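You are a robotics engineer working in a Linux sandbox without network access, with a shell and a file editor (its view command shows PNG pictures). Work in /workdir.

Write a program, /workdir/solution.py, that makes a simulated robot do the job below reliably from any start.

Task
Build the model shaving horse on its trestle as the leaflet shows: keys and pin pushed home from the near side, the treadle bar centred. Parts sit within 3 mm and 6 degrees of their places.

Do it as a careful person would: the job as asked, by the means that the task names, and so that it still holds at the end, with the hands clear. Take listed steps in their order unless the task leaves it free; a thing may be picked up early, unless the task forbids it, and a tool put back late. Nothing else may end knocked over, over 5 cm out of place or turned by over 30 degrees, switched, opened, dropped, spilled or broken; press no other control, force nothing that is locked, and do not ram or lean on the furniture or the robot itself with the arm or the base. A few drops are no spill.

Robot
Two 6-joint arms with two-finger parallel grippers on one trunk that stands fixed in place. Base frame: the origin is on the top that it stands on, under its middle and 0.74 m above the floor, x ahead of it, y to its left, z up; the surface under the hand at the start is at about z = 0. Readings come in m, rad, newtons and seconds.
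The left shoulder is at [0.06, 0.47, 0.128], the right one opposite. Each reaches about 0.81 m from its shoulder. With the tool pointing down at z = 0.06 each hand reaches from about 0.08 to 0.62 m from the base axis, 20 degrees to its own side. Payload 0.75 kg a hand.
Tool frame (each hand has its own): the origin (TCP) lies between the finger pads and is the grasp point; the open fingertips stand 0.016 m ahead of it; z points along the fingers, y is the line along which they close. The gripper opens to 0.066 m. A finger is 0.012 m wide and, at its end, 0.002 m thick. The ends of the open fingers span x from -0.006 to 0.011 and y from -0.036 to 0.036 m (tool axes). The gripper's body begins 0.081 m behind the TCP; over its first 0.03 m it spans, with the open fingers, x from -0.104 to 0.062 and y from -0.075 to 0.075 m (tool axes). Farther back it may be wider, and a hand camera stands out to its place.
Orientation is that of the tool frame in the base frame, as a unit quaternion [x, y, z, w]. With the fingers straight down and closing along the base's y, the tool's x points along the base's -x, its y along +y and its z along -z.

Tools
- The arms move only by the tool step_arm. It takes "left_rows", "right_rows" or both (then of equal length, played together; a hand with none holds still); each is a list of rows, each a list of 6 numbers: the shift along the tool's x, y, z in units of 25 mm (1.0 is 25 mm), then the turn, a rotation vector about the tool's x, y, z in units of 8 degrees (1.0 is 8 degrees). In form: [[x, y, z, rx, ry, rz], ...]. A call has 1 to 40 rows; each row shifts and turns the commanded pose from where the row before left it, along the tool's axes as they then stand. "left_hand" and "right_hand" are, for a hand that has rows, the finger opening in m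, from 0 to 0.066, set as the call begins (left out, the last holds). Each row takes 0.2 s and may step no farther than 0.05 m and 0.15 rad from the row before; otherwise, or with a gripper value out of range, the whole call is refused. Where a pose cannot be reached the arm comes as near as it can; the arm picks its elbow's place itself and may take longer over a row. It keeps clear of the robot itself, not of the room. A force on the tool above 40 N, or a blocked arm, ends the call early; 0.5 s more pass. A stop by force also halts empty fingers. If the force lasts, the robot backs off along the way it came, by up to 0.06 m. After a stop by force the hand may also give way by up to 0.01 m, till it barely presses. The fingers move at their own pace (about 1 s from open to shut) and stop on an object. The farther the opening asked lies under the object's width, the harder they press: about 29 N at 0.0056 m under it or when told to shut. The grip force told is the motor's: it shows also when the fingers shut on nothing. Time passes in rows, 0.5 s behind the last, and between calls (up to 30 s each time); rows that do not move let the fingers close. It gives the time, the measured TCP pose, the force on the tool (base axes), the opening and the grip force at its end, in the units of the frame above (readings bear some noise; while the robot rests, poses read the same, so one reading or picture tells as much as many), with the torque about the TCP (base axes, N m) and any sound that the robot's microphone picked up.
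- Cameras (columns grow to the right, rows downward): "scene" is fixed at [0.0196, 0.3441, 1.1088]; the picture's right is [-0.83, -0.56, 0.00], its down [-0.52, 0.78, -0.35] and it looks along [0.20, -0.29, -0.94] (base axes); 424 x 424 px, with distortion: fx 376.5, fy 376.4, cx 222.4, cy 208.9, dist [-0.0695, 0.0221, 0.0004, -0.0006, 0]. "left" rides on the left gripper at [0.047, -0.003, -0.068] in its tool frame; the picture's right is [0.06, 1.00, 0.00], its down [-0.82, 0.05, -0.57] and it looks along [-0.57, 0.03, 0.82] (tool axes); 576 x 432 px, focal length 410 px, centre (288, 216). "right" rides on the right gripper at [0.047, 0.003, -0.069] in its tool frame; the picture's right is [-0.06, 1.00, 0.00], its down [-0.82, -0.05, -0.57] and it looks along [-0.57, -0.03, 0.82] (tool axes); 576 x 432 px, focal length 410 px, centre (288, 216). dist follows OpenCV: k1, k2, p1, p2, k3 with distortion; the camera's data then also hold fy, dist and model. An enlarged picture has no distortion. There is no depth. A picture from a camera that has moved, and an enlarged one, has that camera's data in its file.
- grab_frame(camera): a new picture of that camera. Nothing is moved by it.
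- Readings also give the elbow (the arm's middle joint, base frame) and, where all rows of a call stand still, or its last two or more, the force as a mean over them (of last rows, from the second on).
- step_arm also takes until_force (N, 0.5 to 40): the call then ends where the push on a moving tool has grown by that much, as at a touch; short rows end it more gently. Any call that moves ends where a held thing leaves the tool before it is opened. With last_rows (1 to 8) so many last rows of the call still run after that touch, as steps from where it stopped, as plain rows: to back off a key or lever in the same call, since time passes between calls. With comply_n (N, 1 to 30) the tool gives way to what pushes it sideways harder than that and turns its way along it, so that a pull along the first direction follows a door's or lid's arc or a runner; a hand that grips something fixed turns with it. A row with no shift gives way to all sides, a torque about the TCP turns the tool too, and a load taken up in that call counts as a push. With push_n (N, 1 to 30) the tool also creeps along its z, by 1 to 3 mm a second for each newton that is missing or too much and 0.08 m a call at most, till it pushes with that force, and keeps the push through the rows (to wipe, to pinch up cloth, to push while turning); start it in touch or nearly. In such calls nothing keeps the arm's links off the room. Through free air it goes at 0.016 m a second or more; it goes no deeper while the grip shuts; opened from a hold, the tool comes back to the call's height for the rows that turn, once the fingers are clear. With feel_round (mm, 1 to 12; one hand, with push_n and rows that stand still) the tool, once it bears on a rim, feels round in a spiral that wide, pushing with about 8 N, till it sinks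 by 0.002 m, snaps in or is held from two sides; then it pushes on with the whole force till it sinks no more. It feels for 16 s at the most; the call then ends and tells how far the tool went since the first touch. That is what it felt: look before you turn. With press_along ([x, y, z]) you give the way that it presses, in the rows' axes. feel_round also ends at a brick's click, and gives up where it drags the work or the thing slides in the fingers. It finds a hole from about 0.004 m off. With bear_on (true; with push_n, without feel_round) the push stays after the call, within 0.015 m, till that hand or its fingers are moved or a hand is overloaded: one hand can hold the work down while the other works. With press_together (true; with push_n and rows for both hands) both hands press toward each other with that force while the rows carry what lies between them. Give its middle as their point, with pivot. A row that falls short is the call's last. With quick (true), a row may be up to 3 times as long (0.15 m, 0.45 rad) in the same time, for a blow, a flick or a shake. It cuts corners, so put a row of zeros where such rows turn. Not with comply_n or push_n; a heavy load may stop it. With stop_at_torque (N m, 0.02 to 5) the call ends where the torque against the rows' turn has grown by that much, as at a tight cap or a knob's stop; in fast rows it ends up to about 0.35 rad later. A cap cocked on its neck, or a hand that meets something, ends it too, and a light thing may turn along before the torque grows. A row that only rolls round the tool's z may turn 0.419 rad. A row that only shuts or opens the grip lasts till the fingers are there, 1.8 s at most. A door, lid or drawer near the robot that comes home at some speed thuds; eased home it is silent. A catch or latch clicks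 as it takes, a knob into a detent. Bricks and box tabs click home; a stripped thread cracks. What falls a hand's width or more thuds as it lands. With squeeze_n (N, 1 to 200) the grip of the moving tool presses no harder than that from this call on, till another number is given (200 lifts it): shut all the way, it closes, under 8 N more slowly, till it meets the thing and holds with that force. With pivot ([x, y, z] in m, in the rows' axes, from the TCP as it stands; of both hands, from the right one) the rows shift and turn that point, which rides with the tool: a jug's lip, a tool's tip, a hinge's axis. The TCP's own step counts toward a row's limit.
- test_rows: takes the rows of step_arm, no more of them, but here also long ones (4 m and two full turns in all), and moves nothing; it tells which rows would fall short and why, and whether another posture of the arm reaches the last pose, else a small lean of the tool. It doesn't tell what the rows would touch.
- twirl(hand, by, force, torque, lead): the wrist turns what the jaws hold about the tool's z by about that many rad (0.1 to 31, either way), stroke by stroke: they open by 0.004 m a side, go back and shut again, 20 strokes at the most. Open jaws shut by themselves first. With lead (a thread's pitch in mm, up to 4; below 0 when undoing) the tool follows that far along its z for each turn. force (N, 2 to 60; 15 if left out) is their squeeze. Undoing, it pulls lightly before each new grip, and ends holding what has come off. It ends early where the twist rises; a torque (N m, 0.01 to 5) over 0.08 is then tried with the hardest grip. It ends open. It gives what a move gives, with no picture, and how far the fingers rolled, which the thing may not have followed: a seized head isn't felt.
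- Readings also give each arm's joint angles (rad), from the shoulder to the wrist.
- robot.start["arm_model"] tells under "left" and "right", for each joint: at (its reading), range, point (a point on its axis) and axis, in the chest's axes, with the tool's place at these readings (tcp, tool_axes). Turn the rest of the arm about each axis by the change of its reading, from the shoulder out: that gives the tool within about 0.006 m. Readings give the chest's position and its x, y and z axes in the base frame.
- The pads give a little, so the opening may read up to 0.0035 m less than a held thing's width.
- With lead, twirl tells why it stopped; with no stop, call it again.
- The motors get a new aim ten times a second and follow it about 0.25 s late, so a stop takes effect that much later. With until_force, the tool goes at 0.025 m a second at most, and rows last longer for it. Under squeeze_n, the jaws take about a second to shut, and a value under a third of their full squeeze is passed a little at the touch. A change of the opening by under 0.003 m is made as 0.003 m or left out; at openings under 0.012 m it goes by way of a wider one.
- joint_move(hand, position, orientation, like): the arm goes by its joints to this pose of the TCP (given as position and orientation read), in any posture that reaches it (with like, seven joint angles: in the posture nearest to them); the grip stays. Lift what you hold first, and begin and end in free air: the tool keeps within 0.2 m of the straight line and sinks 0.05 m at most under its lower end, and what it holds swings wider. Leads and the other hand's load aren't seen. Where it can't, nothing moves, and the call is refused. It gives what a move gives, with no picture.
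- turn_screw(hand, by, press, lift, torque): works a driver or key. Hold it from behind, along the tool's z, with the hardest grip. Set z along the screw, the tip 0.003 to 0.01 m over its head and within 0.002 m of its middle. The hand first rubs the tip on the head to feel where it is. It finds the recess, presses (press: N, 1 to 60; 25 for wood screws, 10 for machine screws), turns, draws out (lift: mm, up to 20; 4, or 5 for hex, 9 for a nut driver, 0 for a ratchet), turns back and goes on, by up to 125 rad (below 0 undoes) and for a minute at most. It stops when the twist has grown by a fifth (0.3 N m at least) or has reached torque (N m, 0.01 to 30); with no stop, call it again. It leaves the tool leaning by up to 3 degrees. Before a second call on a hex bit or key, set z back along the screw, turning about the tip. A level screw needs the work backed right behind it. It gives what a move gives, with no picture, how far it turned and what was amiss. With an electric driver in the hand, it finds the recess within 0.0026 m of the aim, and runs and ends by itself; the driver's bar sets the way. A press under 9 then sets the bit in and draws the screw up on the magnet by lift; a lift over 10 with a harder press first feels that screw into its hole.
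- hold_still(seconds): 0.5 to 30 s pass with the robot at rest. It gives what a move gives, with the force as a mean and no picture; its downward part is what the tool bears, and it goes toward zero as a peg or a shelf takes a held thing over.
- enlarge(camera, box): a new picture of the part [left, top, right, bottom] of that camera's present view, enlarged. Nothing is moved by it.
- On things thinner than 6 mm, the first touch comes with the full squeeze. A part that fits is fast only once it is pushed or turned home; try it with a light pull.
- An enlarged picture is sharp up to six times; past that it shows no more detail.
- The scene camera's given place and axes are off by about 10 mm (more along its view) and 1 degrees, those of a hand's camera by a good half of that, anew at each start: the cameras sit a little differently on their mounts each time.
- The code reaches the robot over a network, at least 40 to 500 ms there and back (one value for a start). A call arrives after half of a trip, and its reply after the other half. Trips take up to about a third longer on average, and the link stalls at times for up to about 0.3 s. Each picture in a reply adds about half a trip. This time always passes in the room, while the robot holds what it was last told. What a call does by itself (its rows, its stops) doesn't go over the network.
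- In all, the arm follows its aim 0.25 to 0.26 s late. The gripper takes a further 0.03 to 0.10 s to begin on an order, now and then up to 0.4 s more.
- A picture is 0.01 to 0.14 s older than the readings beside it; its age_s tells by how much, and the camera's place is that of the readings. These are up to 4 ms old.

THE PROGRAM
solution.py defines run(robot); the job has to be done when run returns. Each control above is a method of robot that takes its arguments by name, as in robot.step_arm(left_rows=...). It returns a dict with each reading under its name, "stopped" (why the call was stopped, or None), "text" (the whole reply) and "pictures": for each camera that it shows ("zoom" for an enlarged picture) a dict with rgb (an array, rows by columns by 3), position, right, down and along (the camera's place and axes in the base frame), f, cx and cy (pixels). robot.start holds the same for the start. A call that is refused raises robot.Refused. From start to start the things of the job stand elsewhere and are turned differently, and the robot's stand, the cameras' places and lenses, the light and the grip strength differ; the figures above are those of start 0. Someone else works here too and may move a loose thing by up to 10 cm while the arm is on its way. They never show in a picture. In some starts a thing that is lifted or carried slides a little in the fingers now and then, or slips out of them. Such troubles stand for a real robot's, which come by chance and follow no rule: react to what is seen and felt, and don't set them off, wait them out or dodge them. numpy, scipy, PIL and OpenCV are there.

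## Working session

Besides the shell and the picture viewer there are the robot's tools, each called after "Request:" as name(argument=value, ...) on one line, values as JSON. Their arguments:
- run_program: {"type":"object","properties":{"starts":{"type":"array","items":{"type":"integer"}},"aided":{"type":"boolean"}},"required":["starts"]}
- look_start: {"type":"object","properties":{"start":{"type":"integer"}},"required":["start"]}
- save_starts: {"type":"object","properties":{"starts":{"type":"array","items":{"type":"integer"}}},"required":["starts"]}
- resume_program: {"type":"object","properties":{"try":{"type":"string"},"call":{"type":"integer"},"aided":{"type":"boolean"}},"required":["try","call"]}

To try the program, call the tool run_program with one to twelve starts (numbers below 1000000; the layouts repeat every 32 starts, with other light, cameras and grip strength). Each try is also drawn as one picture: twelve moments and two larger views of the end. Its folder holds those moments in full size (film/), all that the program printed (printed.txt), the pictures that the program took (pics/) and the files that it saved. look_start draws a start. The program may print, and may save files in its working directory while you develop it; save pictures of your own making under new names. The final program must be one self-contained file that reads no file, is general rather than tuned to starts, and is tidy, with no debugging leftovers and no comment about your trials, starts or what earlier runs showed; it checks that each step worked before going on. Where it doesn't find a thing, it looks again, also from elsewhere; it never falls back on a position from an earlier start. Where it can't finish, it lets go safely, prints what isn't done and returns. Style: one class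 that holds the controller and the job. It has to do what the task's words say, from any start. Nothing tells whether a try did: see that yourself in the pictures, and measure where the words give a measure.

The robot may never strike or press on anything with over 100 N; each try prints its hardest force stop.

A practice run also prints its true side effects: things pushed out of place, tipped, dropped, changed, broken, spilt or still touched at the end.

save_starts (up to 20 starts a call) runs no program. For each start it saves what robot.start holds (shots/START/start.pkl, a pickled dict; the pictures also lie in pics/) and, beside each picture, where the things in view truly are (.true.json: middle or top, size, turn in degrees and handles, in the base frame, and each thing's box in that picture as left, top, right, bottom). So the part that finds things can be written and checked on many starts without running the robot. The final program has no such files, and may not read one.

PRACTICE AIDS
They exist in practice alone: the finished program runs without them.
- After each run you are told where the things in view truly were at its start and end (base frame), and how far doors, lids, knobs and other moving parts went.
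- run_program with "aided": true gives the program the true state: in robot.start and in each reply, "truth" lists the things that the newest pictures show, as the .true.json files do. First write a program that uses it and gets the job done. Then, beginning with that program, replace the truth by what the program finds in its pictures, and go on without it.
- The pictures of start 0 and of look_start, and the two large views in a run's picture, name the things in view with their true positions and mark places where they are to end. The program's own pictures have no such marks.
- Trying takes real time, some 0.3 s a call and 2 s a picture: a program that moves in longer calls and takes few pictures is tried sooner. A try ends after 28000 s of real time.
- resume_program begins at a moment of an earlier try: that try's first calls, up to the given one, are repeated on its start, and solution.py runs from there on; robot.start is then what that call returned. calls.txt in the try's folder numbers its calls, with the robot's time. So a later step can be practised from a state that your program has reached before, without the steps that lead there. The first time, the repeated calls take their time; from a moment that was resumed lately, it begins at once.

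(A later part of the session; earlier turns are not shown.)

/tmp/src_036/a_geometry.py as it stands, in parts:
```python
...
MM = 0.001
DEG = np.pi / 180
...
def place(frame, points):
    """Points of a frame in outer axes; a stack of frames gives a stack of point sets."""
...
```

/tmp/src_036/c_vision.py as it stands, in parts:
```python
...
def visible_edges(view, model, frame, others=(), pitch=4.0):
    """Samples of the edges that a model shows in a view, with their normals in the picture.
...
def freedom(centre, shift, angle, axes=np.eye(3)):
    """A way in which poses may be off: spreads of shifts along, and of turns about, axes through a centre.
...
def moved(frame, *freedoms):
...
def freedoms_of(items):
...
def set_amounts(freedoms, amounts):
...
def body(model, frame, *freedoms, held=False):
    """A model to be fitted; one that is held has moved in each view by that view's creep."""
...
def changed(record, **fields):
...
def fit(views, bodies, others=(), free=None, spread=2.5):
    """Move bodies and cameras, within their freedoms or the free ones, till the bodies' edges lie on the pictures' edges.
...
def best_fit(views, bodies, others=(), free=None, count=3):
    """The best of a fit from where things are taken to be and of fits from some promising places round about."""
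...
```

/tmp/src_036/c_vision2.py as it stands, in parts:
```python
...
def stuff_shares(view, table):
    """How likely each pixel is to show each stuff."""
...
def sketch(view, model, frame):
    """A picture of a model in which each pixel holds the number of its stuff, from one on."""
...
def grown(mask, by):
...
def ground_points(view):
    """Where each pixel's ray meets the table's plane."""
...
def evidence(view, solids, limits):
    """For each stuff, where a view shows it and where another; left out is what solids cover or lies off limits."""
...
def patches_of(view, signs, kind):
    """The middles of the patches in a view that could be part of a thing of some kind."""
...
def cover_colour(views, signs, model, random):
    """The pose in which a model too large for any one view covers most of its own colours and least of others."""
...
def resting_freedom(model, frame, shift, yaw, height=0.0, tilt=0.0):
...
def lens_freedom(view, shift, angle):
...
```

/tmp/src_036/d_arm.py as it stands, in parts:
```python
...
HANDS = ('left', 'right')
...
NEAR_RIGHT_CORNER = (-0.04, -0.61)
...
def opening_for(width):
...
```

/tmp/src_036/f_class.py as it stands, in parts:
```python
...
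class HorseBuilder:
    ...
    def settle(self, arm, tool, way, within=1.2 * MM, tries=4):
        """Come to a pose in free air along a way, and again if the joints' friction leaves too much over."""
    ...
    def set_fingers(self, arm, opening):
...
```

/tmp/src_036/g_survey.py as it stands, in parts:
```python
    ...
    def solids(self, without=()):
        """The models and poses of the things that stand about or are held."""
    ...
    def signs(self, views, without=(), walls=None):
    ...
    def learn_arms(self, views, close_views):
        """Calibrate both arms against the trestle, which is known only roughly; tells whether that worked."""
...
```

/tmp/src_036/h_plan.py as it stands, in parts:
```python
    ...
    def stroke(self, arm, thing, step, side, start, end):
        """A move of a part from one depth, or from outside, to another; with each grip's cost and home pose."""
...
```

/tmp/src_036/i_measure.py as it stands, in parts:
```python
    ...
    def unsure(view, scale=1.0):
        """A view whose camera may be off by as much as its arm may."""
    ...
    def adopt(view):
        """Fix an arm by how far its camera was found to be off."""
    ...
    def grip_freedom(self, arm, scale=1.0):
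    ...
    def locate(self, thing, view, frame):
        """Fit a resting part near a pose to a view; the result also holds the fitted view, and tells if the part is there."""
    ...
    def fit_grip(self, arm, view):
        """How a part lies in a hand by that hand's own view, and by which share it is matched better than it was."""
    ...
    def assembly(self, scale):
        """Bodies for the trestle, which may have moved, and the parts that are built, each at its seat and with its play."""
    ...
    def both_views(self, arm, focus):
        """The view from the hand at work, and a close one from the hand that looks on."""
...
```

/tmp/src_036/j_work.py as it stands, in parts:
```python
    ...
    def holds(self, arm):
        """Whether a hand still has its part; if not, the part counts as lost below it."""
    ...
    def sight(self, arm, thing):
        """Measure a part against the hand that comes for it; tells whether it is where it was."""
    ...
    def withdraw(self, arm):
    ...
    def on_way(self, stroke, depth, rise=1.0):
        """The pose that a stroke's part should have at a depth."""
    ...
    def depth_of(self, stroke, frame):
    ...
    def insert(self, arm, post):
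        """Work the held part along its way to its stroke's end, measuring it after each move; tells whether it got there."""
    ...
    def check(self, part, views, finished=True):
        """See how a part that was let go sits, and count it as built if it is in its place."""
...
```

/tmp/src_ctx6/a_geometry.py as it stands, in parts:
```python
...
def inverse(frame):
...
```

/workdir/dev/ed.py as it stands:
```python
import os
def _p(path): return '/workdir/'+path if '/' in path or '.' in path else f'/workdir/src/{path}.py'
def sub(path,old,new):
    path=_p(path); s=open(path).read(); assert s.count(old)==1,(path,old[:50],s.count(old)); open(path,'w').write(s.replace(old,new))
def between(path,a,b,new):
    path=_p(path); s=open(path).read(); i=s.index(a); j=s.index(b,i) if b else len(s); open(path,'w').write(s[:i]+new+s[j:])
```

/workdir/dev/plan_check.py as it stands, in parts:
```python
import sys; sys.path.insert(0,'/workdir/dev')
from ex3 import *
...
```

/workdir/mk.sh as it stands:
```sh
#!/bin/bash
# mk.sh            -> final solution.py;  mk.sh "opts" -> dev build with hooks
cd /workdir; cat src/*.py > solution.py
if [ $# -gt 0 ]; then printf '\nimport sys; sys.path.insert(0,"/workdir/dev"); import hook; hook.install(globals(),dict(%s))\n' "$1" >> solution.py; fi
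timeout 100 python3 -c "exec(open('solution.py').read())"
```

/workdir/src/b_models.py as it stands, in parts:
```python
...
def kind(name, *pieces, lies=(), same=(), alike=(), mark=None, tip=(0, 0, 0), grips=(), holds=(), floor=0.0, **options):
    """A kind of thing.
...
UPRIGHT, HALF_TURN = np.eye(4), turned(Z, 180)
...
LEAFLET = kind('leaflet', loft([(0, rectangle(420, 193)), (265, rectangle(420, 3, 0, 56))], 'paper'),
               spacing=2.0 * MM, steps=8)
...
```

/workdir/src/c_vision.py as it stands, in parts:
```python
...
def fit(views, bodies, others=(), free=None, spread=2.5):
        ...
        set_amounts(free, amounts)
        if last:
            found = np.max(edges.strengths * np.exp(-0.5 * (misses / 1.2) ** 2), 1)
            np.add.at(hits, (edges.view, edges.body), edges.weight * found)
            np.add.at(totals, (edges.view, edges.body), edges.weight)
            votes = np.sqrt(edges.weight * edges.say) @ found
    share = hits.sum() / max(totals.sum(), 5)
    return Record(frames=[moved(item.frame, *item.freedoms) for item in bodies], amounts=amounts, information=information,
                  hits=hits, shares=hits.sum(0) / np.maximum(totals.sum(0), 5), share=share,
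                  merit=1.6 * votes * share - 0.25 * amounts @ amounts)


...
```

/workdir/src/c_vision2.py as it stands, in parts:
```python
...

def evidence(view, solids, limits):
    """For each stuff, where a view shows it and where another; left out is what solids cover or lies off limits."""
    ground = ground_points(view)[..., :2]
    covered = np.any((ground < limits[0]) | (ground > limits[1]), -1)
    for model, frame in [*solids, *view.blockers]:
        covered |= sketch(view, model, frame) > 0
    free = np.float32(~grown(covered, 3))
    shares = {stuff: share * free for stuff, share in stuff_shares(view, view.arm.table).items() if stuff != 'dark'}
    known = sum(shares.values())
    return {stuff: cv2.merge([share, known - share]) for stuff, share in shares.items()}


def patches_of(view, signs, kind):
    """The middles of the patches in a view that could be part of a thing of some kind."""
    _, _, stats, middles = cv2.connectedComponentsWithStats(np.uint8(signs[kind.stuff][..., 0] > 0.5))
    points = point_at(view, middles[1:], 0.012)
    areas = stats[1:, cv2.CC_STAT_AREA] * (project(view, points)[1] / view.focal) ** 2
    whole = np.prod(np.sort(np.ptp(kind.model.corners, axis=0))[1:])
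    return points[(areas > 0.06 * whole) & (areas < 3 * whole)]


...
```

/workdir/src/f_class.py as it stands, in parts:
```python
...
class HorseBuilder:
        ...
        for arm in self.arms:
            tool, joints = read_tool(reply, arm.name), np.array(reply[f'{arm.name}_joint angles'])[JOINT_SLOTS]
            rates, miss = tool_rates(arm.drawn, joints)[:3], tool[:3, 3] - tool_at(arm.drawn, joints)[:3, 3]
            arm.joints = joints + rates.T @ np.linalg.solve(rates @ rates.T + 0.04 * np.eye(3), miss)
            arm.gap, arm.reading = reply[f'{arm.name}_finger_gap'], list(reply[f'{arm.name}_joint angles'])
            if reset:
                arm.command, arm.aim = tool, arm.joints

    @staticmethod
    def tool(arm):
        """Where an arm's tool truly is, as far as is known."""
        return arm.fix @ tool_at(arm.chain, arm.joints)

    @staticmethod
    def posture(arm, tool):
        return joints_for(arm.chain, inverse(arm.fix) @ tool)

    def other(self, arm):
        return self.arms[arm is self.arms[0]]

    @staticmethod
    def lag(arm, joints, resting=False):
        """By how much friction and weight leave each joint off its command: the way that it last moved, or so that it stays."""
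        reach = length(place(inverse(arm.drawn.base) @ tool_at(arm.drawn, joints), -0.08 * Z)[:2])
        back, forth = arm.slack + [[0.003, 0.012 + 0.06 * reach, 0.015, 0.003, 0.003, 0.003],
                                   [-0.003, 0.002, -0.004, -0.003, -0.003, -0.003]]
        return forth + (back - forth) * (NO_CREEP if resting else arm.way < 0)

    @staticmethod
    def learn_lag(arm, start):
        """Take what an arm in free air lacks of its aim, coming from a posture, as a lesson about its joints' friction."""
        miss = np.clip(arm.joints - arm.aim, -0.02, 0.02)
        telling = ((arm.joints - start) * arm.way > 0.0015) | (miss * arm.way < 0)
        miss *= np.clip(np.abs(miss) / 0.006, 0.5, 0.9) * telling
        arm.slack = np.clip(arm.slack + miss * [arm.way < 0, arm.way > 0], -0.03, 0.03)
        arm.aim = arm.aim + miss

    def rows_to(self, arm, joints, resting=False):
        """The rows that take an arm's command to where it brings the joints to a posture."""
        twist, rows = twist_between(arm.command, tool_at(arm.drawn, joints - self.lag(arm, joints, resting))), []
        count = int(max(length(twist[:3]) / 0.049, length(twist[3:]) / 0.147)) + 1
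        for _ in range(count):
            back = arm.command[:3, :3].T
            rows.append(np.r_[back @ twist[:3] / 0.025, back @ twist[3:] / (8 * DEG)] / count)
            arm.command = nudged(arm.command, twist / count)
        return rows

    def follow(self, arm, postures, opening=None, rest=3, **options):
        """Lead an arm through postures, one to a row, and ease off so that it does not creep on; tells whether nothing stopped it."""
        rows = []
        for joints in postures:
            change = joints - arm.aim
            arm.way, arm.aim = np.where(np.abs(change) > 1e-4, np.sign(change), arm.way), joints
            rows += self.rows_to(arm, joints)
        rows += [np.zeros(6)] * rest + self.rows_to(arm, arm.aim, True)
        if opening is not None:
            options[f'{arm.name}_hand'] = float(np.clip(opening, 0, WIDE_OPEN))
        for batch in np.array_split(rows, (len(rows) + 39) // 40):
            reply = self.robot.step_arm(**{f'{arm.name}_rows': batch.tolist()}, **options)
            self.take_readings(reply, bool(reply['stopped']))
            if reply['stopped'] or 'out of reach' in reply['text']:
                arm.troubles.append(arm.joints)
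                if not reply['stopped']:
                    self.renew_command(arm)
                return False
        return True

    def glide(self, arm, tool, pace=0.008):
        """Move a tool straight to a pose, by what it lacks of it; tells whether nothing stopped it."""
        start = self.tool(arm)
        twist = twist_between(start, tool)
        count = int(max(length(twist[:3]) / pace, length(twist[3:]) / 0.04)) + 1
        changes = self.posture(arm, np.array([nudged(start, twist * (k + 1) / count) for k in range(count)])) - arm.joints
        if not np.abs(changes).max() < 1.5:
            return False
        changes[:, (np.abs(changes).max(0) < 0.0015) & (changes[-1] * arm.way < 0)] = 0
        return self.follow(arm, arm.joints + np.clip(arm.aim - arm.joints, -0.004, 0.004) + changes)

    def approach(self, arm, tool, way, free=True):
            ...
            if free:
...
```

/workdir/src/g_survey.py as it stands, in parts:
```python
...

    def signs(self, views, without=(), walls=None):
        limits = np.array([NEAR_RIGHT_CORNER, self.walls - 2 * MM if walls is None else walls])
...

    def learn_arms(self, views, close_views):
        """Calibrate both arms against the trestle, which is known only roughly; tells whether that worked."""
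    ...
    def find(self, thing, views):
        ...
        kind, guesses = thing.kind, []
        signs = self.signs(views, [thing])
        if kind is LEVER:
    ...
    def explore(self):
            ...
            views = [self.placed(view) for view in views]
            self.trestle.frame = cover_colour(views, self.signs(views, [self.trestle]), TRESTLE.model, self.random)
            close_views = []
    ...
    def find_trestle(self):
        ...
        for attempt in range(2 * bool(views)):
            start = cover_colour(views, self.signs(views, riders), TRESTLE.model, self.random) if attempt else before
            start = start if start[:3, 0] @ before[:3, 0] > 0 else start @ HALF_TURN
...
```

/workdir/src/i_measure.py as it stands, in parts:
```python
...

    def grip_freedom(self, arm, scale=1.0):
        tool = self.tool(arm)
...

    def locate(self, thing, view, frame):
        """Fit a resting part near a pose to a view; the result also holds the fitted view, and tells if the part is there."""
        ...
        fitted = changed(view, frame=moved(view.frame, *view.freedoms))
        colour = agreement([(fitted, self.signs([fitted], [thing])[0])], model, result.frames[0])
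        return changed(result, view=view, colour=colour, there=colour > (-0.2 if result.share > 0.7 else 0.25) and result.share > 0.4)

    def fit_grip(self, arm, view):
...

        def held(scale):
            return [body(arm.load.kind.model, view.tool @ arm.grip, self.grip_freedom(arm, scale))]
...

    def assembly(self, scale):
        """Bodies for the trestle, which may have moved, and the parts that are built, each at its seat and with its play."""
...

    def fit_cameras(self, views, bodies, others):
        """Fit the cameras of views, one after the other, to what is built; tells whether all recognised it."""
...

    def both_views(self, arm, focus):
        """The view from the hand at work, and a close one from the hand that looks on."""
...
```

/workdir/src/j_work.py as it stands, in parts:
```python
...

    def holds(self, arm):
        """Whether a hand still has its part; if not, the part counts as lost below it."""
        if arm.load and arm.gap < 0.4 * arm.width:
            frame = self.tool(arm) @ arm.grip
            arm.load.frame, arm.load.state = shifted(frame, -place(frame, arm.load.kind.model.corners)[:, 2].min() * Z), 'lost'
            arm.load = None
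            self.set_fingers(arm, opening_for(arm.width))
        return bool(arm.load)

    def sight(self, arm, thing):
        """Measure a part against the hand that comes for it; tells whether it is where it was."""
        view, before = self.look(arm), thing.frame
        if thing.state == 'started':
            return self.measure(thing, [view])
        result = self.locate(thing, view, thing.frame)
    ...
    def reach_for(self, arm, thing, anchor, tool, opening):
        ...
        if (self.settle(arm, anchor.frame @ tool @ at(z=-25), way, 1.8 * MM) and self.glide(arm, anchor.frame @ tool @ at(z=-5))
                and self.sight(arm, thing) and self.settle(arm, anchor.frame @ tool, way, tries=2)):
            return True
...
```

```bash
cd /workdir && W=200 ./lg 036_start135 525 680 | grep -v -E 'approach' | head -50
```

```text
525 === checkpoint 525 lever
525 > inspect lever:loose@[54.7 26.8 0.7]
528 locate #79 sh 0.79 col 0.95 m 130 d [-0.4 0. 0.][0. 0. 1.7] arm [0.4 -0. -1.2][-0. 0. -0.2] 
528 locate #80 sh 0.81 col 0.95 m 127 d [-0.2 -0. 0.][-0. -0.1 1.6] arm [0.3 -0. -0.7][0.1 0.2 -0.2] 
531 MOUTH 3.90 eye [0.4 0.3 0.3] face [0.5 0.3 0.2] #81
531 < inspect 
531 plan lever:loose@[54.6 26.8 0.7] L cost 0.9 at [0. 0. 172.] z [-0.1 -0.5 -0.9] w 14 side 1 end 0 
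531 > pick L lever:loose@[54.6 26.8 0.7]
534 locate #82 sh 0.76 col 0.97 m 79 d [-0.1 0.3 0.][-0. -0. -1.1] arm [0.1 -0.3 -1.4][0.1 -0. 0.1] 
537 glide L by [-2.7 -10.1 -17.2] left [-0.2 0.5 0.8][-0.2 0.1 0.1] 
538 locate #83 sh 0.75 col 0.93 m 57 d [0.1 0.3 0.1][0.1 -0. 0.1] arm [-0. -0. -0.3][-0. 0. -0.] 
545 squeeze gap 13.2 
546 glide L by [0. 0. 40.] left [0.8 0.6 -0.6][0. -0.1 0.1] 
547 fit_grip sh 0.72 gain 0.14 gap 13.2 [2.4 8.8 2.][-2.6 0.9 -0.8]#84 
547 < pick (9s)
551 look_on eyes [-9.1 -15.7 14.2] [9.3 -9.3 18.8] (6s)
553 > insert L
558 A False #85 sh 0.69/0.39 [80. 19. 52.][274. 675. 434.] arm [0. 0. 0.][0. 0. 0.] grip [0. 0. 0.][0. 0. 0.] creep 2.5 
558 A #86 sh 0.69/0.47 [79. 49.][269. 442.] arm [-1.5 -0.6 -0.7][-0.1 -0.3 -0.1] grip [4.9 1. 2.8][-0.2 1.9 -0.2] creep 2.5 
558 depth 160.1 off [6.1 -1.6 0.] ang [0.2 -2. -0.2] ERR [-2.8 -5.9 -0.2] 
572 A False #87 sh 0.67/0.39 [95. 46. 36.][288. 411. 622.] arm [0. 0. 0.][0. 0. 0.] grip [0. 0. 0.][0. 0. 0.] creep 0.3 
572 A #88 sh 0.71/0.42 [99. 34.][297. 653.] arm [0.8 1.6 -0.4][-0.2 0.1 0.2] grip [-4.3 0. -1.4][0. -1.3 -0.1] creep 0.3 
572 depth 138.7 off [-6.2 0.2 0.] ang [-0.1 1.3 0.2] ERR [-6.7 -4.6 -1.6] 
586 A False #89 sh 0.66/0.38 [93. 39. 55.][298. 630. 376.] arm [0. 0. 0.][0. 0. 0.] grip [0. 0. 0.][0. 0. 0.] creep 0.6 
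586 A #90 sh 0.67/0.48 [92. 57.][300. 373.] arm [0.1 -1. 0.1][0.1 -0. -0.] grip [3.5 0.8 1.7][-0.2 1.2 -0.1] creep 0.6 
586 depth 141.0 off [3.8 -0.5 0.] ang [-0.2 -0.9 -0.3] ERR [-3.3 -5.1 -1.3] 
599 A False #91 sh 0.67/0.39 [91. 55. 39.][289. 381. 641.] arm [0. 0. 0.][0. 0. 0.] grip [0. 0. 0.][0. 0. 0.] creep 0.3 
599 A #92 sh 0.72/0.42 [90. 40.][293. 647.] arm [0.4 0.9 -0.1][-0.1 0.1 0.] grip [-1.2 0.9 -0.3][-0.2 -0.4 -0.3] creep 0.3 
599 depth 140.0 off [-1.6 -0.7 0.] ang [-0.5 0.1 0.3] ERR [-4.9 -5.9 -1.3] 
600 glide L by [0. 0. -9.] left [1.2 -1. -4.2][0.4 0.4 0.3] 
602 A False #93 sh 0.65/0.39 [90. 48.][274. 572.] arm [0. 0. 0.][0. 0. 0.] grip [0. 0. 0.][0. 0. 0.] creep 0.0 
605 A #94 sh 0.61/0.40 [90. 34. 75.][271. 549. 332.] arm [-0.1 0.2 0.2][-0.2 -0.1 -0.] grip [-1.6 1.7 -1.5][-0.3 -0.7 -0.4] creep 1.2 
605 depth 134.8 off [-2.9 -2.5 0.] ang [-0.6 0.1 0.2] ERR [-6.3 -6.5 -1.5] 
606 glide L by [0.7 -2.6 -6.9] left [1.5 -0.1 -4.7][0.5 0.1 -0.1] 
608 A #95 sh 0.64/0.55 [85. 89.][256. 373.] arm [-0.1 0.3 0.][-0. -0.1 -0.] grip [-1.7 1.6 -2.][-0.4 -0.8 -0.2] creep 0.0 
608 depth 133.4 off [-1.1 -2.7 0.] ang [-0.3 0.3 0.2] ERR [-7.3 -7.2 0.1] 
609 wiggle L r 2.3 left [2.8 -0.6 -6.5][0.7 0.4 0.3] 
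611 A #96 sh 0.64/0.55 [87. 91.][255. 354.] arm [-0.2 0.3 0.][-0. 0.1 -0.] grip [-0.2 0.3 -0.3][-0.1 -0.1 0.] creep 0.0 
611 depth 133.1 off [0.9 -2.2 0.] ang [0.3 -0.6 -0.4] ERR [-7.7 -7.7 -0.2] 
612 glide L by [3.1 -0.9 4.] left [-1.7 -1.1 1.4][-0.2 -0.1 -0.2] 
614 A #97 sh 0.63/0.53 [88. 72.][258. 312.] arm [0.3 0.2 -0.2][0. 0. 0.] grip [0.1 0.3 -0.2][-0. -0. -0.1] creep 0.0 
614 depth 135.7 off [-2.1 1.2 0.] ang [-0.2 0.2 0.3] ERR [-8.2 -7.4 -0.6] 
615 glide L by [-1.9 -1.3 -15.] left [1.7 -1.7 -10.6][1. 0.8 -0.1] 
617 A #98 sh 0.63/0.56 [86. 90.][244. 335.] arm [-0.4 -0.1 0.2][-0.1 -0.1 0.1] grip [-0.8 0.2 -0.5][-0.1 -0.3 -0.] creep 0.0 
617 depth 131.5 off [0.6 0.2 0.] ang [0.8 -0.8 0.2] ERR [-8.3 -8.1 0.2] 
618 wiggle L r 3.0 left [1.5 -0.2 -6.4][0.9 0.4 0.2] 
620 A #99 sh 0.62/0.55 [85. 88.][249. 331.] arm [-0.1 -0.1 0.1][-0.1 0. 0.1] grip [-2.1 0.2 0.][-0.1 -0.5 -0.] creep 0.0 
620 depth 130.0 off [1.1 -0.5 0.] ang [0.3 -0.5 -0.1] ERR [-8.3 -8. -1.3] 
621 glide L by [1.4 -0.4 4.] left [2. -0.4 -0.5][-0.2 -0.2 0.3] 
623 A #100 sh 0.64/0.55 [85. 92.][258. 322.] arm [0.1 -0. -0.1][0.1 -0. -0.] grip [-0.1 0.2 0.5][-0. 0.1 -0.2] creep 0.0 
```

```bash
cd /workdir && ./ov 036_start135 1 85 91 && cp /tmp/m.png /tmp/m1.png && ./ov 036_start135 2 83 84
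```

```text
(no output)
```

View /tmp/m1.png

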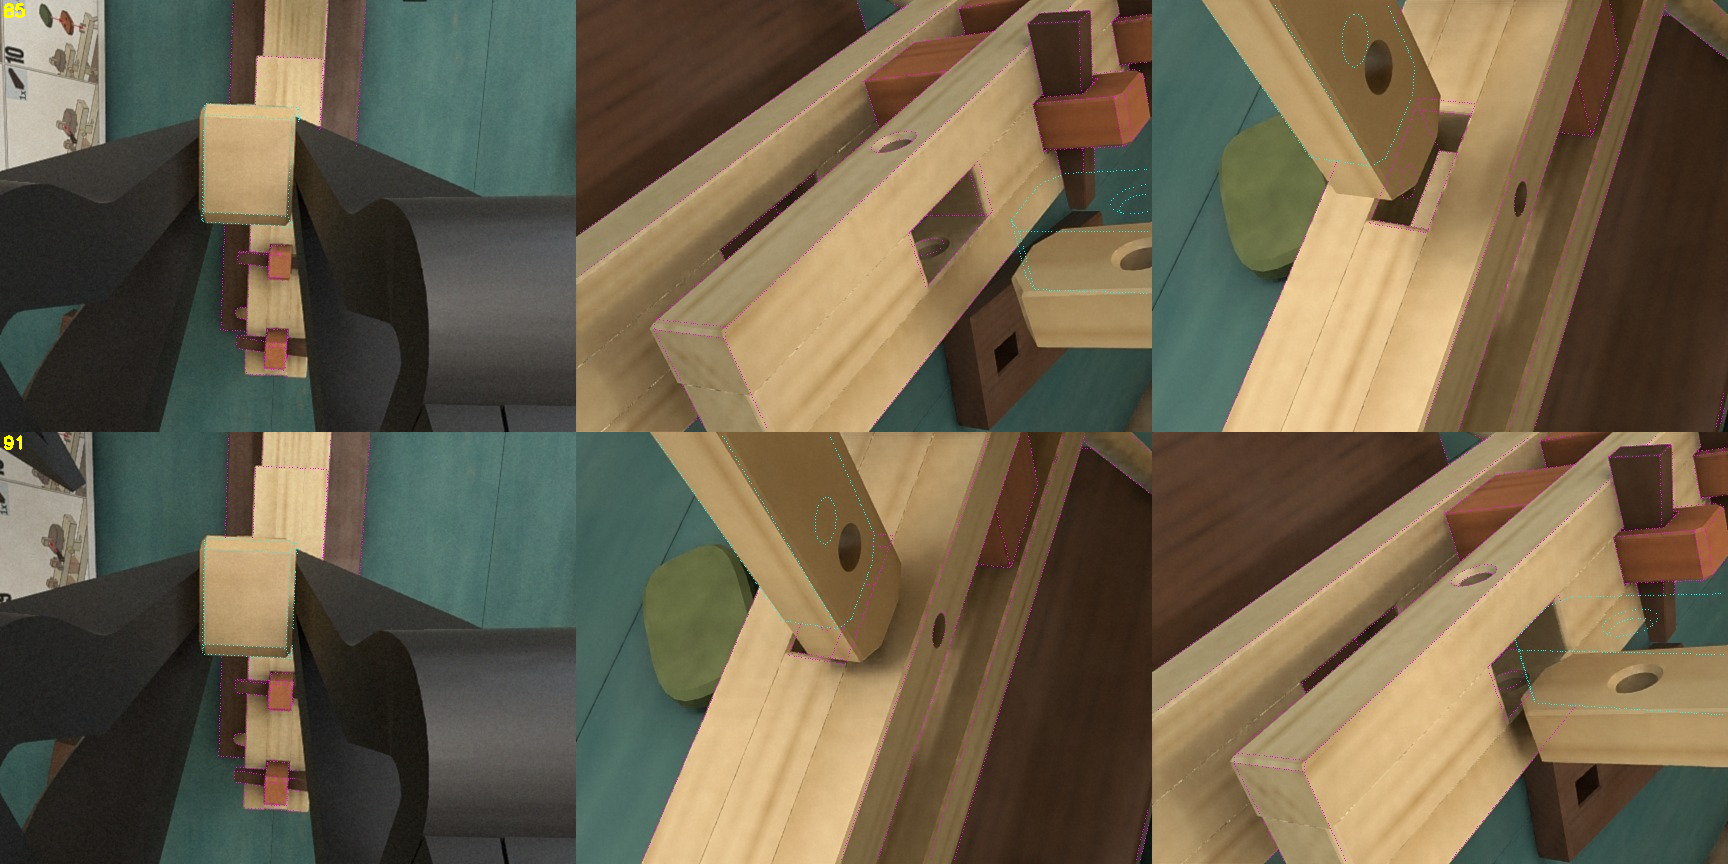

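View /tmp/m.png

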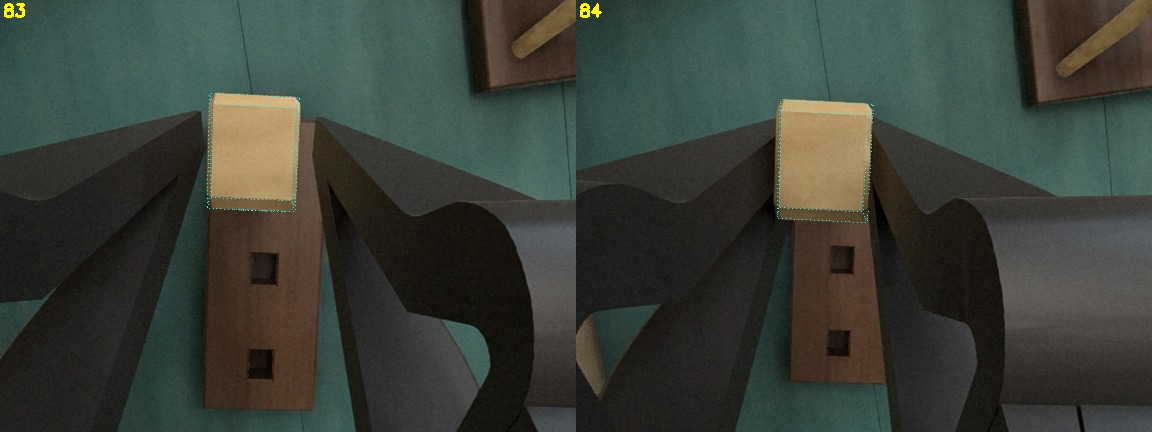

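```bash
cd /workdir && for r in 029_start3 032_start96 034_start104; do echo "== $r"; grep -B7 -A3 "left the tool" runs/$r/log.txt | sed -E 's/ +/ /g' | cut -c1-150; done | head -90
```

```text
== 029_start3
[849 198s] - fit_grip sh 0.86 gap 7.9 [0.3 1.2 0.6][-0. -3.7 4.7]#39 
[849 199s] - fit_load sh 0.95 [ 3.8 -0.8 -6.9][0. 0.3 0.2] 
[849 199s] - fit_all False #40 sh 0.41/0.08 hits [2. 9.][ 6. 203.] arm [ 3.8 -0.8 -6.9][0. 0.3 0.2] 
[849 199s] - fit_camera False R #41 sh 0.06 [0. 0. 0.][ 0. -0. 0.] 
[849 200s] - fit_camera True L sh 0.71 [-0.3 -0.3 -0.1][ 0.1 -0. -0.2] 
[849 200s] < insert False (41s)
[849 200s] - progress depth 53.4 off [-3. 0. 9.6] ang [-6.5 -0.8 -0.2] 
[850 202s] STOP stopped in row 8 (right hand): the held thing left the tool; the commanded pose is now the measured one
[850 202s] - glide False R by [-21. -1.9 0. ] left [ 6.8 17.2 -24.8][ 6.3 -5.5 -22.3] 
[854 216s] - look_on True eye [-13.4 12. 16. ] (10s)
[855 217s] - fit_camera False L #42 sh 0.32 [0. 0. 0.][0. 0. 0.] 
== 032_start96
[199 380s] > pick L bridge:loose@[32.1 43.5 0.2]
[202 383s] - locate #32 sh 0.85 col 0.87 m 206 d [0.3 0.5 0. ][ 0.1 0.3 -0. ] arm [-0.4 -0.5 -1.2][-0.2 -1.1 -0. ] 
[204 385s] - approach True L left [ 0.5 -0.7 -0.3][-0.2 -0.1 -0.1] 
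[205 385s] - glide True L by [ 1. -0.6 -20.3] left [-0.4 0.3 0.1][ 0.2 -0. -0.8] 
[206 386s] - locate #33 sh 0.79 col 0.87 m 235 d [ 0.1 -0. -0. ][0. 0. 0.1] arm [-0.2 0. 0.5][-0.1 -0.1 -0. ] 
[208 387s] - approach True L left [ 0.2 0.4 -0. ][ 0.1 0. -0.4] 
[210 390s] - squeeze True gap 43.4 
[211 391s] STOP stopped in row 6 (left hand): the held thing left the tool; the commanded pose is now the measured one
[211 391s] - glide False L by [ 0. 0. 40.] left [1.3 0.1 7.9][0.3 0.1 0. ] 
[212 391s] < pick False (11s)
[213 395s] - travel False L 
== 034_start104
[217 336s] - glide True L by [ -0.1 -0.2 -20.7] left [0.7 0.7 0.9][ 0.2 -0.2 -0.4] 
[218 337s] - locate #28 sh 0.85 col 0.94 m 152 d [-0.1 0. -0. ][ 0.1 0.1 -0. ] arm [ 0.1 -0. 0.2][-0.3 -0.4 0. ] 
[220 338s] - approach True L left [ 0.6 0.5 -0. ][ 0. -0.1 -0.2] 
[222 341s] - squeeze True gap 43.3 
[223 342s] - glide True L by [ 0. 0. 40.] left [ 0.2 -0.1 1.4][-0.2 -0. 0.1] 
[224 343s] - fit_grip sh 0.72 gap 43.3 [-1.2 0.4 0.7][-0.3 -0.9 -0.2]#29 
[224 343s] < pick True (10s)
[226 344s] STOP stopped in row 4 (left hand): the held thing left the tool; the commanded pose is now the measured one
[226 344s] - travel False L 
[228 348s] - look_on spread 0.53 eyes [-15.5 -26.8 1.6] [ 8. -29.9 1.6] 
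[229 349s] - fit_camera True R sh 0.64 [-1.5 -1. -0.1][ 0.1 0.1 -0.2] 
--
[287 399s] - locate #33 sh 0.81 col 0.90 m 147 d [ 0.1 0. -0. ][-0. 0. -0.] arm [-0.1 -0. 0.2][ 0.1 -0.1 -0. ] 
[289 400s] - approach True L left [-1.1 0.4 -0.6][ 0.1 0.2 -0.1] 
[291 401s] - approach True L left [-0.7 0.2 -0.7][-0.1 0.2 -0.1] 
[293 403s] - squeeze True gap 43.3 
[294 405s] - glide True L by [ 0. 0. 40.] left [-0.3 -0.3 0.3][-0. -0.1 -0. ] 
[295 405s] - fit_grip sh 0.74 gap 43.3 [-1.2 -0. 1.1][-0.2 -0.4 0.4]#34 
[295 405s] < pick True (12s)
[297 407s] STOP stopped in row 9 (left hand): the held thing left the tool; the commanded pose is now the measured one
[297 407s] - travel False L 
[299 411s] - look_on spread 0.56 eyes [ -7.8 -29.3 6.4] [ 15.9 -15.9 4.8] 
[300 412s] - fit_camera True R sh 0.70 [-1.3 -0.2 0.9][-0. -0.2 -0.2] 
```

```bash
cd /workdir && cat > /tmp/e3.py <<'EOF'
import sys; sys.path.insert(0,'/workdir/dev')
from ed import *
between('c_vision2','def evidence(','def patches_of(','''def evidence(view, model, solids, limits):
    """For the table and each stuff of a model, where a view shows it and where another.

    Left out is what solids cover or lies off limits; shadows and sheens speak against nothing.
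    """
    ground = ground_points(view)[..., :2]
    covered = np.any((ground < limits[0]) | (ground > limits[1]), -1)
    for other, frame in [*solids, *view.blockers]:
        covered |= sketch(view, other, frame) > 0
    free, shares = np.float32(~grown(covered, 3)), stuff_shares(view, view.arm.table)
    known = sum(share for stuff, share in shares.items() if stuff in model.stuffs or stuff not in ('dark', 'paper'))
    return {stuff: cv2.merge([shares[stuff] * free, (known - shares[stuff]) * free]) for stuff in {*model.stuffs, 'table'}}


''')
between('g_survey','    def signs(self, views','    def learn_arms(','''    def signs(self, views, thing, without=()):
        """The evidence for a thing in views, where nothing else that is known, but for some things, is in the way."""
        limits = np.array([NEAR_RIGHT_CORNER, self.walls + (9 if thing.kind is LEAFLET else -2 * MM)])
        return [evidence(view, thing.kind.model, self.solids([thing, *without]), limits) for view in views]

    def find_leaflet(self, views):
        frame = cover_colour(views, self.signs(views, self.things[1]), LEAFLET.model, self.random)
        frame = frame if frame[0, 1] > 0 else frame @ HALF_TURN
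        loose = resting_freedom(LEAFLET.model, frame, 6 * MM, 1.5 * DEG)
        self.things[1].frame = best_fit(views, [body(LEAFLET.model, frame, loose)], self.solids()).frames[0]

''')
sub('g_survey',"signs = self.signs(views, [thing])","signs = self.signs(views, thing)")
sub('g_survey',"self.signs(views, [self.trestle])","self.signs(views, self.trestle)")
sub('g_survey',"self.signs(views, riders)","self.signs(views, self.trestle, riders)")
sub('i_measure',"self.signs([fitted], [thing])[0]","self.signs([fitted], thing)[0]")
sub('i_measure',"there=colour > (-0.2 if result.share > 0.7 else 0.25) and result.share > 0.4)","there=result.share > 0.4 and colour > 0.25 - 6 * max(result.share - 0.6, 0))")
sub('c_vision',"hits=hits, shares=","hits=hits, totals=totals, shares=")
between('i_measure','    def grip_freedom(','    def locate(','''    def grip_freedom(self, arm, slide, tilt):
        """How a held part may be off: slid and turned between the pads, and tilted against them."""
        tool = self.tool(arm)
        return freedom(tool[:3, 3], MM * np.array([2 * slide, 0.6 * tilt, 2 * slide]), DEG * np.array([tilt, 2.5 * slide, tilt]),
                       tool[:3, :3])

''')
between('i_measure','        def held(scale):','    def assembly(','''        def held(slide, tilt):
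            return [body(arm.load.kind.model, view.tool @ arm.grip, self.grip_freedom(arm, slide, tilt))]

        for slide, count in ((1, 2), (4, 6)):
            result = best_fit([view], held(slide, 0.8), others, count=count)
            best = result if best is None or result.merit > 1.05 * best.merit else best
            if best.share >= arm.grip_share:
                break
        arm.grip_share = min(0.9 * best.share, 0.7)
        return inverse(view.tool) @ best.frames[0], best.share - fit([view], held(0.05, 0.05), others, spread=0.9).share

''')
between('i_measure','    def fit_cameras(','    def both_views(','''    @staticmethod
    def fit_cameras(views, bodies, others):
        """Fit the cameras of views, one after the other, to what is built; gives the views that recognise it."""
        known = []
        for view in views:
            if best_fit([*known, view], bodies, others, freedoms_of([view, *bodies])).hits[-1].sum() > 25:
                known.append(view)
        return known

    def fit_load(self, arm, views, bodies):
        """Fit the part that an arm holds, as it lay in the hand or as it may have slipped, along with all else.

        The result also tells the least share of the part that any view bears out.
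        """
        thing, own, results = arm.load, views[0], []
        slipped, gain = self.fit_grip(arm, own)
        views = [changed(view, creep=view.blockers[HANDS.index(arm.name)][1] @ inverse(own.tool)) for view in views]
        free, others = freedoms_of([*views, *bodies]), self.solids([*self.built, thing])
        start = np.concatenate([each.amounts for each in free])
        for scale, count in ((0.6 if thing.depth > thing.stroke.step.gate - 10 * MM else 0.3, 4), (2, 8)):
            for grip in [arm.grip, slipped][:1 + (gain > 0.1)]:
                slip = self.grip_freedom(arm, scale, scale)
                load = body(thing.kind.model, own.tool @ grip, *own.freedoms, slip, held=True)
                set_amounts(free, start)
                best_fit(views, [*bodies, load], others, load.freedoms, count)
                result = fit(views, [*bodies, load], others, [*free, slip])
                results.append(changed(result, least=np.min((result.hits[:, -1] + 8) / (result.totals[:, -1] + 8)),
                                       merit=result.merit * (1 - 0.02 * scale)))
            best = max(results, key=lambda result: result.merit)
            if best.least > 0.58:
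                break
        set_amounts(free, best.amounts)
        return best

    def measure(self, thing, views):
        """Fit the arms, what is built and a part that is held or in its hole to views; tells whether all was recognised.

        If the part is held, the first view is from the hand that holds it.
        """
        arm, bodies = views[0].arm, self.assembly(max(view.doubt for view in views))
        views, others, held = [self.unsure(view) for view in views], self.solids(self.built), int(arm.load is thing)
        views = views[:held] + self.fit_cameras(views[held:], bodies, others)
        if len(views) == held:
            return False
        result = self.fit_load(arm, views, bodies) if held else fit(views, bodies, others)
        if result.share < 0.4 or (held and (result.least < 0.3 or result.shares[-1] < 0.4)):
            return False
        for view in views:
            self.adopt(view)
        for each, frame in zip(self.built, result.frames):
            each.frame = frame
        if held:
            arm.grip = inverse(moved(views[0].tool, *views[0].freedoms)) @ result.frames[-1]
            thing.frame = self.tool(arm) @ arm.grip
            return True
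        return self.find_depth(thing, [changed(view, frame=moved(view.frame, *view.freedoms)) for view in views])

    def find_depth(self, thing, views):
        """Slide a part along its hole, to where views show it; tells whether they do."""
        step, model, others, results = thing.stroke.step, thing.kind.model, self.solids([thing]), []
        play, hole = np.maximum(2 * step.play, np.r_[step.way ** 2 * 5 * MM, 0, 0, 0]), place(self.on_way(thing.stroke, 0), model.middle)
        if sum(len(visible_edges(view, model, thing.frame, others).points) for view in views) < 25:
            return False
        for depth in [thing.depth, *np.arange(0, step.borne + 10 * MM, 14 * MM)]:
            loose = freedom(hole, play[:3], play[3:], self.parts[step.on].frame[:3, :3])
            views = [changed(view, freedoms=[lens_freedom(view, 0.2 * MM, 0.05 * DEG)]) for view in views]
            results.append(best_fit(views, [body(model, self.on_way(thing.stroke, depth, 0.0), loose)], others, count=2))
            results[-1].depth = self.depth_of(thing.stroke, results[-1].frames[0])
        best = max(results, key=lambda each: each.merit - min(abs(each.depth - thing.depth) / (4 * MM), 3) - 9 * (each.depth < -6 * MM))
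        if best.share < 0.45 or best.hits.sum() < 10:
            return False
        thing.frame, thing.depth = best.frames[0], best.depth
        return True

''')
sub('j_work',"""                and self.sight(arm, thing) and self.settle(""","""                and (self.sight(arm, thing) or thing.state == 'started') and self.settle(""")
between('j_work','    def holds(self, arm):','    def sight(','''    def holds(self, arm):
        """Whether a hand still has its part; if not, the part is taken to stick in its hole or to be lost below the hand."""
        thing = arm.load
        if thing and arm.gap < 0.4 * arm.width:
            arm.load, thing.frame, thing.state = None, self.tool(arm) @ arm.grip, 'started'
            self.set_fingers(arm, opening_for(arm.width))
            self.withdraw(arm)
            if thing.depth < np.inf:
                self.check(thing, None)
            else:
                thing.state = 'lost'
        return bool(arm.load)

''')
EOF
python3 /tmp/e3.py; grep -n "'lost'" src/*.py; cat dev/ev.py | head -50; cat dev/cor.py
```

```text
src/j_work.py:14:                thing.state = 'lost'
src/j_work.py:27:            thing.state = 'lost'
src/j_work.py:215:            part.state = 'lost'
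src/j_work.py:231:            parts = [thing for thing in self.things if thing.kind is step.kind and thing.state in ('loose', 'lost')]
src/j_work.py:233:                if thing.state == 'lost':
src/j_work.py:242:                thing.state = 'lost'
src/j_work.py:250:                thing.state = 'lost'
"""Evaluate measure() on the corpus, from the recorded state with fixes forgotten (RESET=1) or as recorded."""
import sys,time; from cor import *
np.set_printoptions(precision=1)
for e_ in os.environ.get('SET','').split(';'): exec(e_,G)
a,b=int(sys.argv[1]),int(sys.argv[2]); want=os.environ.get('N',''); E={}
for run in sys.argv[3:]:
  out=[]
  for n,e,thing,vs,truth in prepared(run,a,b):
    tag=str(len(vs)) if thing.state=='held' else 'c'
    if want and tag not in want: continue
    if thing.kind.name.split()[-1] not in os.environ.get('K',thing.kind.name): continue
    ok=e.measure(thing,vs); r=err(e,thing,truth)
    if r is None: continue
    if ok: E.setdefault((run[9:],thing.kind.name[:7],tag),[]).append(r)
    if not ok or np.linalg.norm(r)>float(os.environ.get('TH',2)): out.append(f"{n}{thing.kind.name[:2]}{tag}{'' if ok else '!'}{r}".replace('  ',' ').replace('[ ','[').replace(' ]',']'))
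  print(run,' '.join(out))
for k,v in E.items(): print(*k,len(v),'mean',np.mean(v,0),'sd',np.std(v,0))
"""Replay saved measure() calls."""
from st import *
import hook
def records(run,a=0,b=9999,name='measure'):
    for f in sorted(glob.glob(f'/workdir/runs/{run}/cor/*_{name}.pkl')):
        n=int(os.path.basename(f)[:4])
        if a<=n<=b:
            d,args,truth=load(f); e=make(d,run)
            for x in args:
                for v in (x if isinstance(x,(list,tuple)) else [x]):
                    if hasattr(v,'rgb'): toned(v)
            yield n,e,args,truth
def err(e,t,truth): return hook.error(e,t,truth,G)
def overlay(view,items,others=()):
    im=view.rgb.copy()
    for i,(m,f) in enumerate(items):
        x=visible_edges(view,m,f,[x for j,x in enumerate(items) if j!=i]+list(others),pitch=3)
        q=np.round(x.pixels).astype(int); im[q[:,1],q[:,0]]=(0,255,255) if i==len(items)-1 else (255,0,255)
    return im
def show(ims,cols,path='/tmp/m.png'):
    h,w=ims[0].shape[:2]; W=np.zeros((h*((len(ims)+cols-1)//cols),w*cols,3),np.uint8)
    for k,i in enumerate(ims): W[k//cols*h:k//cols*h+i.shape[0],k%cols*w:k%cols*w+i.shape[1]]=i
    cv2.imwrite(path,W[...,::-1])
def prepared(run,a,b):
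    """Records with the views as the present code wants them."""
    prev=None
    for n,e,args,truth in records(run,a-8,b):
        vs=list(args[1])
        if len(args)>2 and args[2] and prev is not None:
            w=prev; w.arm=e.arms[w.arm.name=='right']; vs.insert(1,w)
        prev=args[1][-1]
        if n<a: continue
        up=upgrade(e,args)
        if os.environ.get('RESET'):
            for v in vs:
                for x in v.arms: x.fix,x.doubt=np.eye(4),1.0
            for x in e.arms: x.fix=np.eye(4)
        yield n,e,args[0],[up(v) for v in vs],truth
```

```bash
cd /workdir && cat > /tmp/e4.py <<'EOF'
import sys; sys.path.insert(0,'/workdir/dev')
from ed import *
between('j_work','    def holds(self, arm):','    def sight(','''    def holds(self, arm):
        """Whether a hand still has its part; if not, the part may stick in its hole, or else is lost."""
        thing = arm.load
        if thing and arm.gap < 0.4 * arm.width:
            arm.load, thing.frame, thing.state = None, self.tool(arm) @ arm.grip, 'started' if thing.depth < np.inf else 'lost'
            self.set_fingers(arm, opening_for(arm.width))
            if thing.state == 'started':
                self.withdraw(arm)
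                self.check(thing, None)
        return bool(arm.load)

''')
EOF
python3 /tmp/e4.py; ./mk.sh; cd dev; export OMP_NUM_THREADS=1; (TH=3 timeout 560 python3 ev.py 0 1400 035_start133 > /tmp/o1.txt 2>&1 &); TH=3 timeout 560 python3 ev.py 780 2000 035_start103 > /tmp/o2.txt 2>&1; sleep 20; cat /tmp/o1.txt /tmp/o2.txt | cut -c1-900
```

```text
035_start133 520ke2[-0.2 2.3 -4.8] 1034tr2[6.5 1.1 -2.1] 1058trc![1. 25.5 1.1] 1062trc[-8.1 0.1 -1.] 1103trc[-3.1 0.2 0.] 1111trc![-3.4 0.1 -0.2]
133 riser 3 8 mean [-0.9  0.3  0.6] sd [0.3 0.3 0.3]
133 riser 2 4 mean [-1.   0.1  0.7] sd [0.1 0.4 0.3]
133 riser c 2 mean [-0.7  0.3  0.4] sd [0.4 0.  0.2]
133 bridge 3 13 mean [-0.1  0.1  0.4] sd [0.7 0.3 0.3]
133 bridge 2 4 mean [ 1.   0.9 -0.1] sd [0.8 0.8 0.5]
133 bridge c 1 mean [1.1 0.6 0.1] sd [0. 0. 0.]
133 key 3 8 mean [-0.6 -0.  -0.3] sd [0.5 0.5 0.4]
133 key 2 12 mean [-0.7  0.5 -0.4] sd [0.4 0.7 1.4]
133 key c 8 mean [ 0.4  0.2 -0.8] sd [0.4 0.2 0.4]
133 lever 3 2 mean [-0.1  0.4  1.2] sd [0.1 0.2 0.2]
133 lever 2 11 mean [0.4 0.6 0.3] sd [0.3 0.4 0.6]
133 lever c 1 mean [ 0.1 -0.2 -0.2] sd [0. 0. 0.]
133 pin 3 4 mean [-0.3  0.7 -0.1] sd [0.3 0.3 0.2]
133 pin 2 7 mean [ 0.3  0.3 -0.3] sd [0.3 0.5 0.3]
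133 pin c 1 mean [ 1.  -0.1  0. ] sd [0. 0. 0.]
133 treadle 3 5 mean [ 0.9  0.6 -0.4] sd [0.4 0.3 0.5]
133 treadle 2 9 mean [-0.4  0.3 -0.6] sd [2.6 0.6 0.7]
133 treadle c 6 mean [-1.8  0.2 -0.5] sd [3.2 0.4 0.4]
133 head 3 10 mean [-0.3  1.6 -0.6] sd [0.5 0.2 0.4]
133 head 2 5 mean [-0.3  1.4 -0.8] sd [0.3 0.5 0.2]
133 head c 1 mean [-1.1  2.2 -1. ] sd [0. 0. 0.]
035_start103 1307tr2![1. -6.4 -0.4] 1310tr2[-3.6 2.8 0.] 1313tr2[-3.6 2.6 -0.6] 1316tr2[-3.3 1.4 0.1] 1322trc[-3.6 -0.3 -0.5] 1332trc[-3.4 -0.2 0.5] 1378trc![-1.1 -0.2 -0.3] 1415trc[-3.7 -1.5 -0.3] 1419trc[-3.7 -0. -0.5] 1437tr2[-2.6 -1.5 1.7] 1585he2[-2.  2.2 1.] 1870kec[-1.4 2.8 -2.2] 1894kec[-1.8 1.2 -2.2] 1905kec[-2.4 1.1 -1.5]
103 key 3 15 mean [-1.2  1.1 -0.1] sd [0.4 0.4 0.4]
103 key 2 18 mean [-1.6  0.7 -0.5] sd [0.4 0.7 0.5]
103 key c 21 mean [-1.4  0.7 -0.9] sd [0.5 1.  0.7]
103 lever 3 6 mean [-0.8  0.8  1. ] sd [0.3 0.2 0.3]
103 lever 2 10 mean [-1.4  0.9 -0.3] sd [0.3 0.4 0.5]
103 lever c 1 mean [-1.2  0.4 -0.6] sd [0. 0. 0.]
103 pin 3 4 mean [-0.6  0.7  0.2] sd [0.3 0.1 0.2]
103 pin 2 7 mean [-0.9 -0.2  0.2] sd [0.4 0.6 0.2]
103 pin c 3 mean [-0.7  0.2 -0. ] sd [0.2 0.5 0.2]
103 treadle 3 6 mean [-0.4  0.3 -0.3] sd [1.  0.7 0.6]
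103 treadle 2 11 mean [-2.4  0.3  0.3] sd [0.8 1.3 0.7]
103 treadle c 12 mean [-1.7 -0.3 -0.3] sd [1.7 0.5 0.6]
103 head 3 8 mean [-1.   2.2  0.2] sd [0.3 0.3 0.3]
103 head 2 4 mean [-1.9  1.8  0.3] sd [0.3 0.2 0.4]
103 head c 1 mean [-1.2  1.3 -0. ] sd [0. 0. 0.]
103 seat 3 2 mean [ 0.3 -0.7 -0.1] sd [0.4 0.3 0.3]
103 seat 2 2 mean [ 0.  -0.9  0.7] sd [0.2 0.1 0.2]
103 seat c 1 mean [ 0.1 -0.8  0.4] sd [0. 0. 0.]
103 pad 3 8 mean [-0.2 -0.8  0.1] sd [0.4 0.3 0.4]
103 pad 2 1 mean [ 0.1 -0.9 -0.2] sd [0. 0. 0.]
103 pad c 3 mean [ 0.1 -1.   0. ] sd [0.  0.1 0.3]
```

```bash
cd /workdir && cat /tmp/p.py; cat dev/st.py; ls dev shots | tr '\n' ' '
```

```text
import sys; sys.path.insert(0,'/workdir/dev')
from ex3 import *
from mock import Mock
def known(n):
    m=Mock(n); e=HorseBuilder(m); e.unexplored=[]; S=truth_solids(m.start['truth']); e.walls=np.array([0.72,0.62])
    for th in e.things:
        c=[s for s in S if s[0] is th.kind]
        if c: th.frame=c[0][1]; S=[s for s in S if s is not c[0]]
    for t in e.things: t.failures=0
    T={t.kind.name:t for t in e.things}
    if T['lever'].frame is None: T['lever'].frame=T['slotted block'].frame@at(60,0,8)
    if T['leaflet'].frame is not None: e.walls[0]=T['leaflet'].frame[0,3]+0.11
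    e.walls[0]=max(e.walls[0],max(t.frame[0,3] for t in e.standing())+0.06)
    return e
if __name__=='__main__':
  for n in map(int,sys.argv[1:]):
    e=known(n); o=[]; t0=time.time()
    for st in LEAFLET_STEPS:
        th=[t for t in e.things if t.kind is st.kind and t.state=='loose']; th=sorted(th,key=lambda t:t.frame is None)[0]
        if th.frame is not None:
            fin=e.first_strokes(th,st); p=e.plan(th,fin); nm=f'{len(e.built)-1}{st.kind.name[:3]}'
            s=f"{nm}:{p.arm.name[0]}{p.cost:.0f}"+('R' if p.stroke is None else '')
            if not np.isfinite(min(x.costs.min() for x in fin)): s='**GOAL'+s
            if p.stroke is not None and p.stroke.end>0:
                th.side,th.depth=p.stroke.side,p.stroke.end; s+=f'[{th.side}'
                while th.depth>0:
                    q=e.plan_onward(th,st); s+=f' {q.arm.name[0]}{q.stroke.end*1000:.0f}/{q.cost:.0f}'; th.depth=q.stroke.end
                    if not np.isfinite(q.cost): s='**'+s; break
                s+=']'
            if not np.isfinite(p.cost): s='**'+s
            if p.cost>9 or st.kind in(BAR,PIN): o.append(s)
        th.frame=e.built[st.on].frame@st.seat; th.state='built'; e.built.append(th)
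    print(n,' '.join(o),f'{time.time()-t0:.0f}s',flush=True)
"""Offline helpers: load the current code and a saved state."""
import sys,glob,pickle,os
os.environ['OMP_NUM_THREADS']='1'
import numpy as np
G={}
exec(''.join(open(f).read() for f in sorted(glob.glob(os.environ.get('SRC','/workdir/src')+'/*.py'))),G)
globals().update({k:v for k,v in G.items() if not k.startswith('__')})
cv2.setNumThreads(1)
np.set_printoptions(precision=2,suppress=True,linewidth=180)
kinds={k.name:k for k in KIT}
class Un(pickle.Unpickler):
    def persistent_load(s,n): return kinds[n]
def load(p): return Un(open(p,'rb')).load()
def make(d,run):
    e=HorseBuilder.__new__(HorseBuilder); vars(e).update(d); e.robot=Record(start=startof(run))
    for a in e.arms: a.troubles=getattr(a,'troubles',[])
    for t,st in zip(e.parts[1:],LEAFLET_STEPS):
        if t is not None and getattr(t,'stroke',None): t.stroke.step=st
    return e
_s={}
def startof(run):
    if run not in _s: _s[run]=pickle.load(open(f'/workdir/runs/{run}/start.pkl','rb'))
    return _s[run]
def state(run,n): return make(load(f'/workdir/runs/{run}/state{n}.pkl'),run)
def toned(v):
    v.creep=np.eye(4)
    if v.tone is None: v.tone=cv2.GaussianBlur(np.sqrt(v.rgb.astype(np.float32)+8),(0,0),0.7)
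    return v
def upgrade(e,args):
    """Old corpus records -> present fields."""
    for a in e.arms: a.doubt=getattr(a,'doubt',1.0 if np.allclose(a.fix,np.eye(4)) else TRACKED)
    def up(v):
        for a in v.arms: a.doubt=getattr(a,'doubt',1.0 if np.allclose(a.fix,np.eye(4)) else TRACKED)
        return e.placed(toned(v))
    return up
dev: __pycache__ cor.py core.py ed.py ev.py ex2.py ex3.py exp1.py exp2.py exp3.py fd.py hook.py lib0.py lib1.py mock.py mont.py mv.py picks.py plan_check.py plan_why_old.py sh.py shape.py st.py  shots: 0 1 10 11 12 13 14 15 16 17 18 19 2 20 21 22 23 24 25 26 27 28 29 3 30 31 4 5 6 7 8 9 
```

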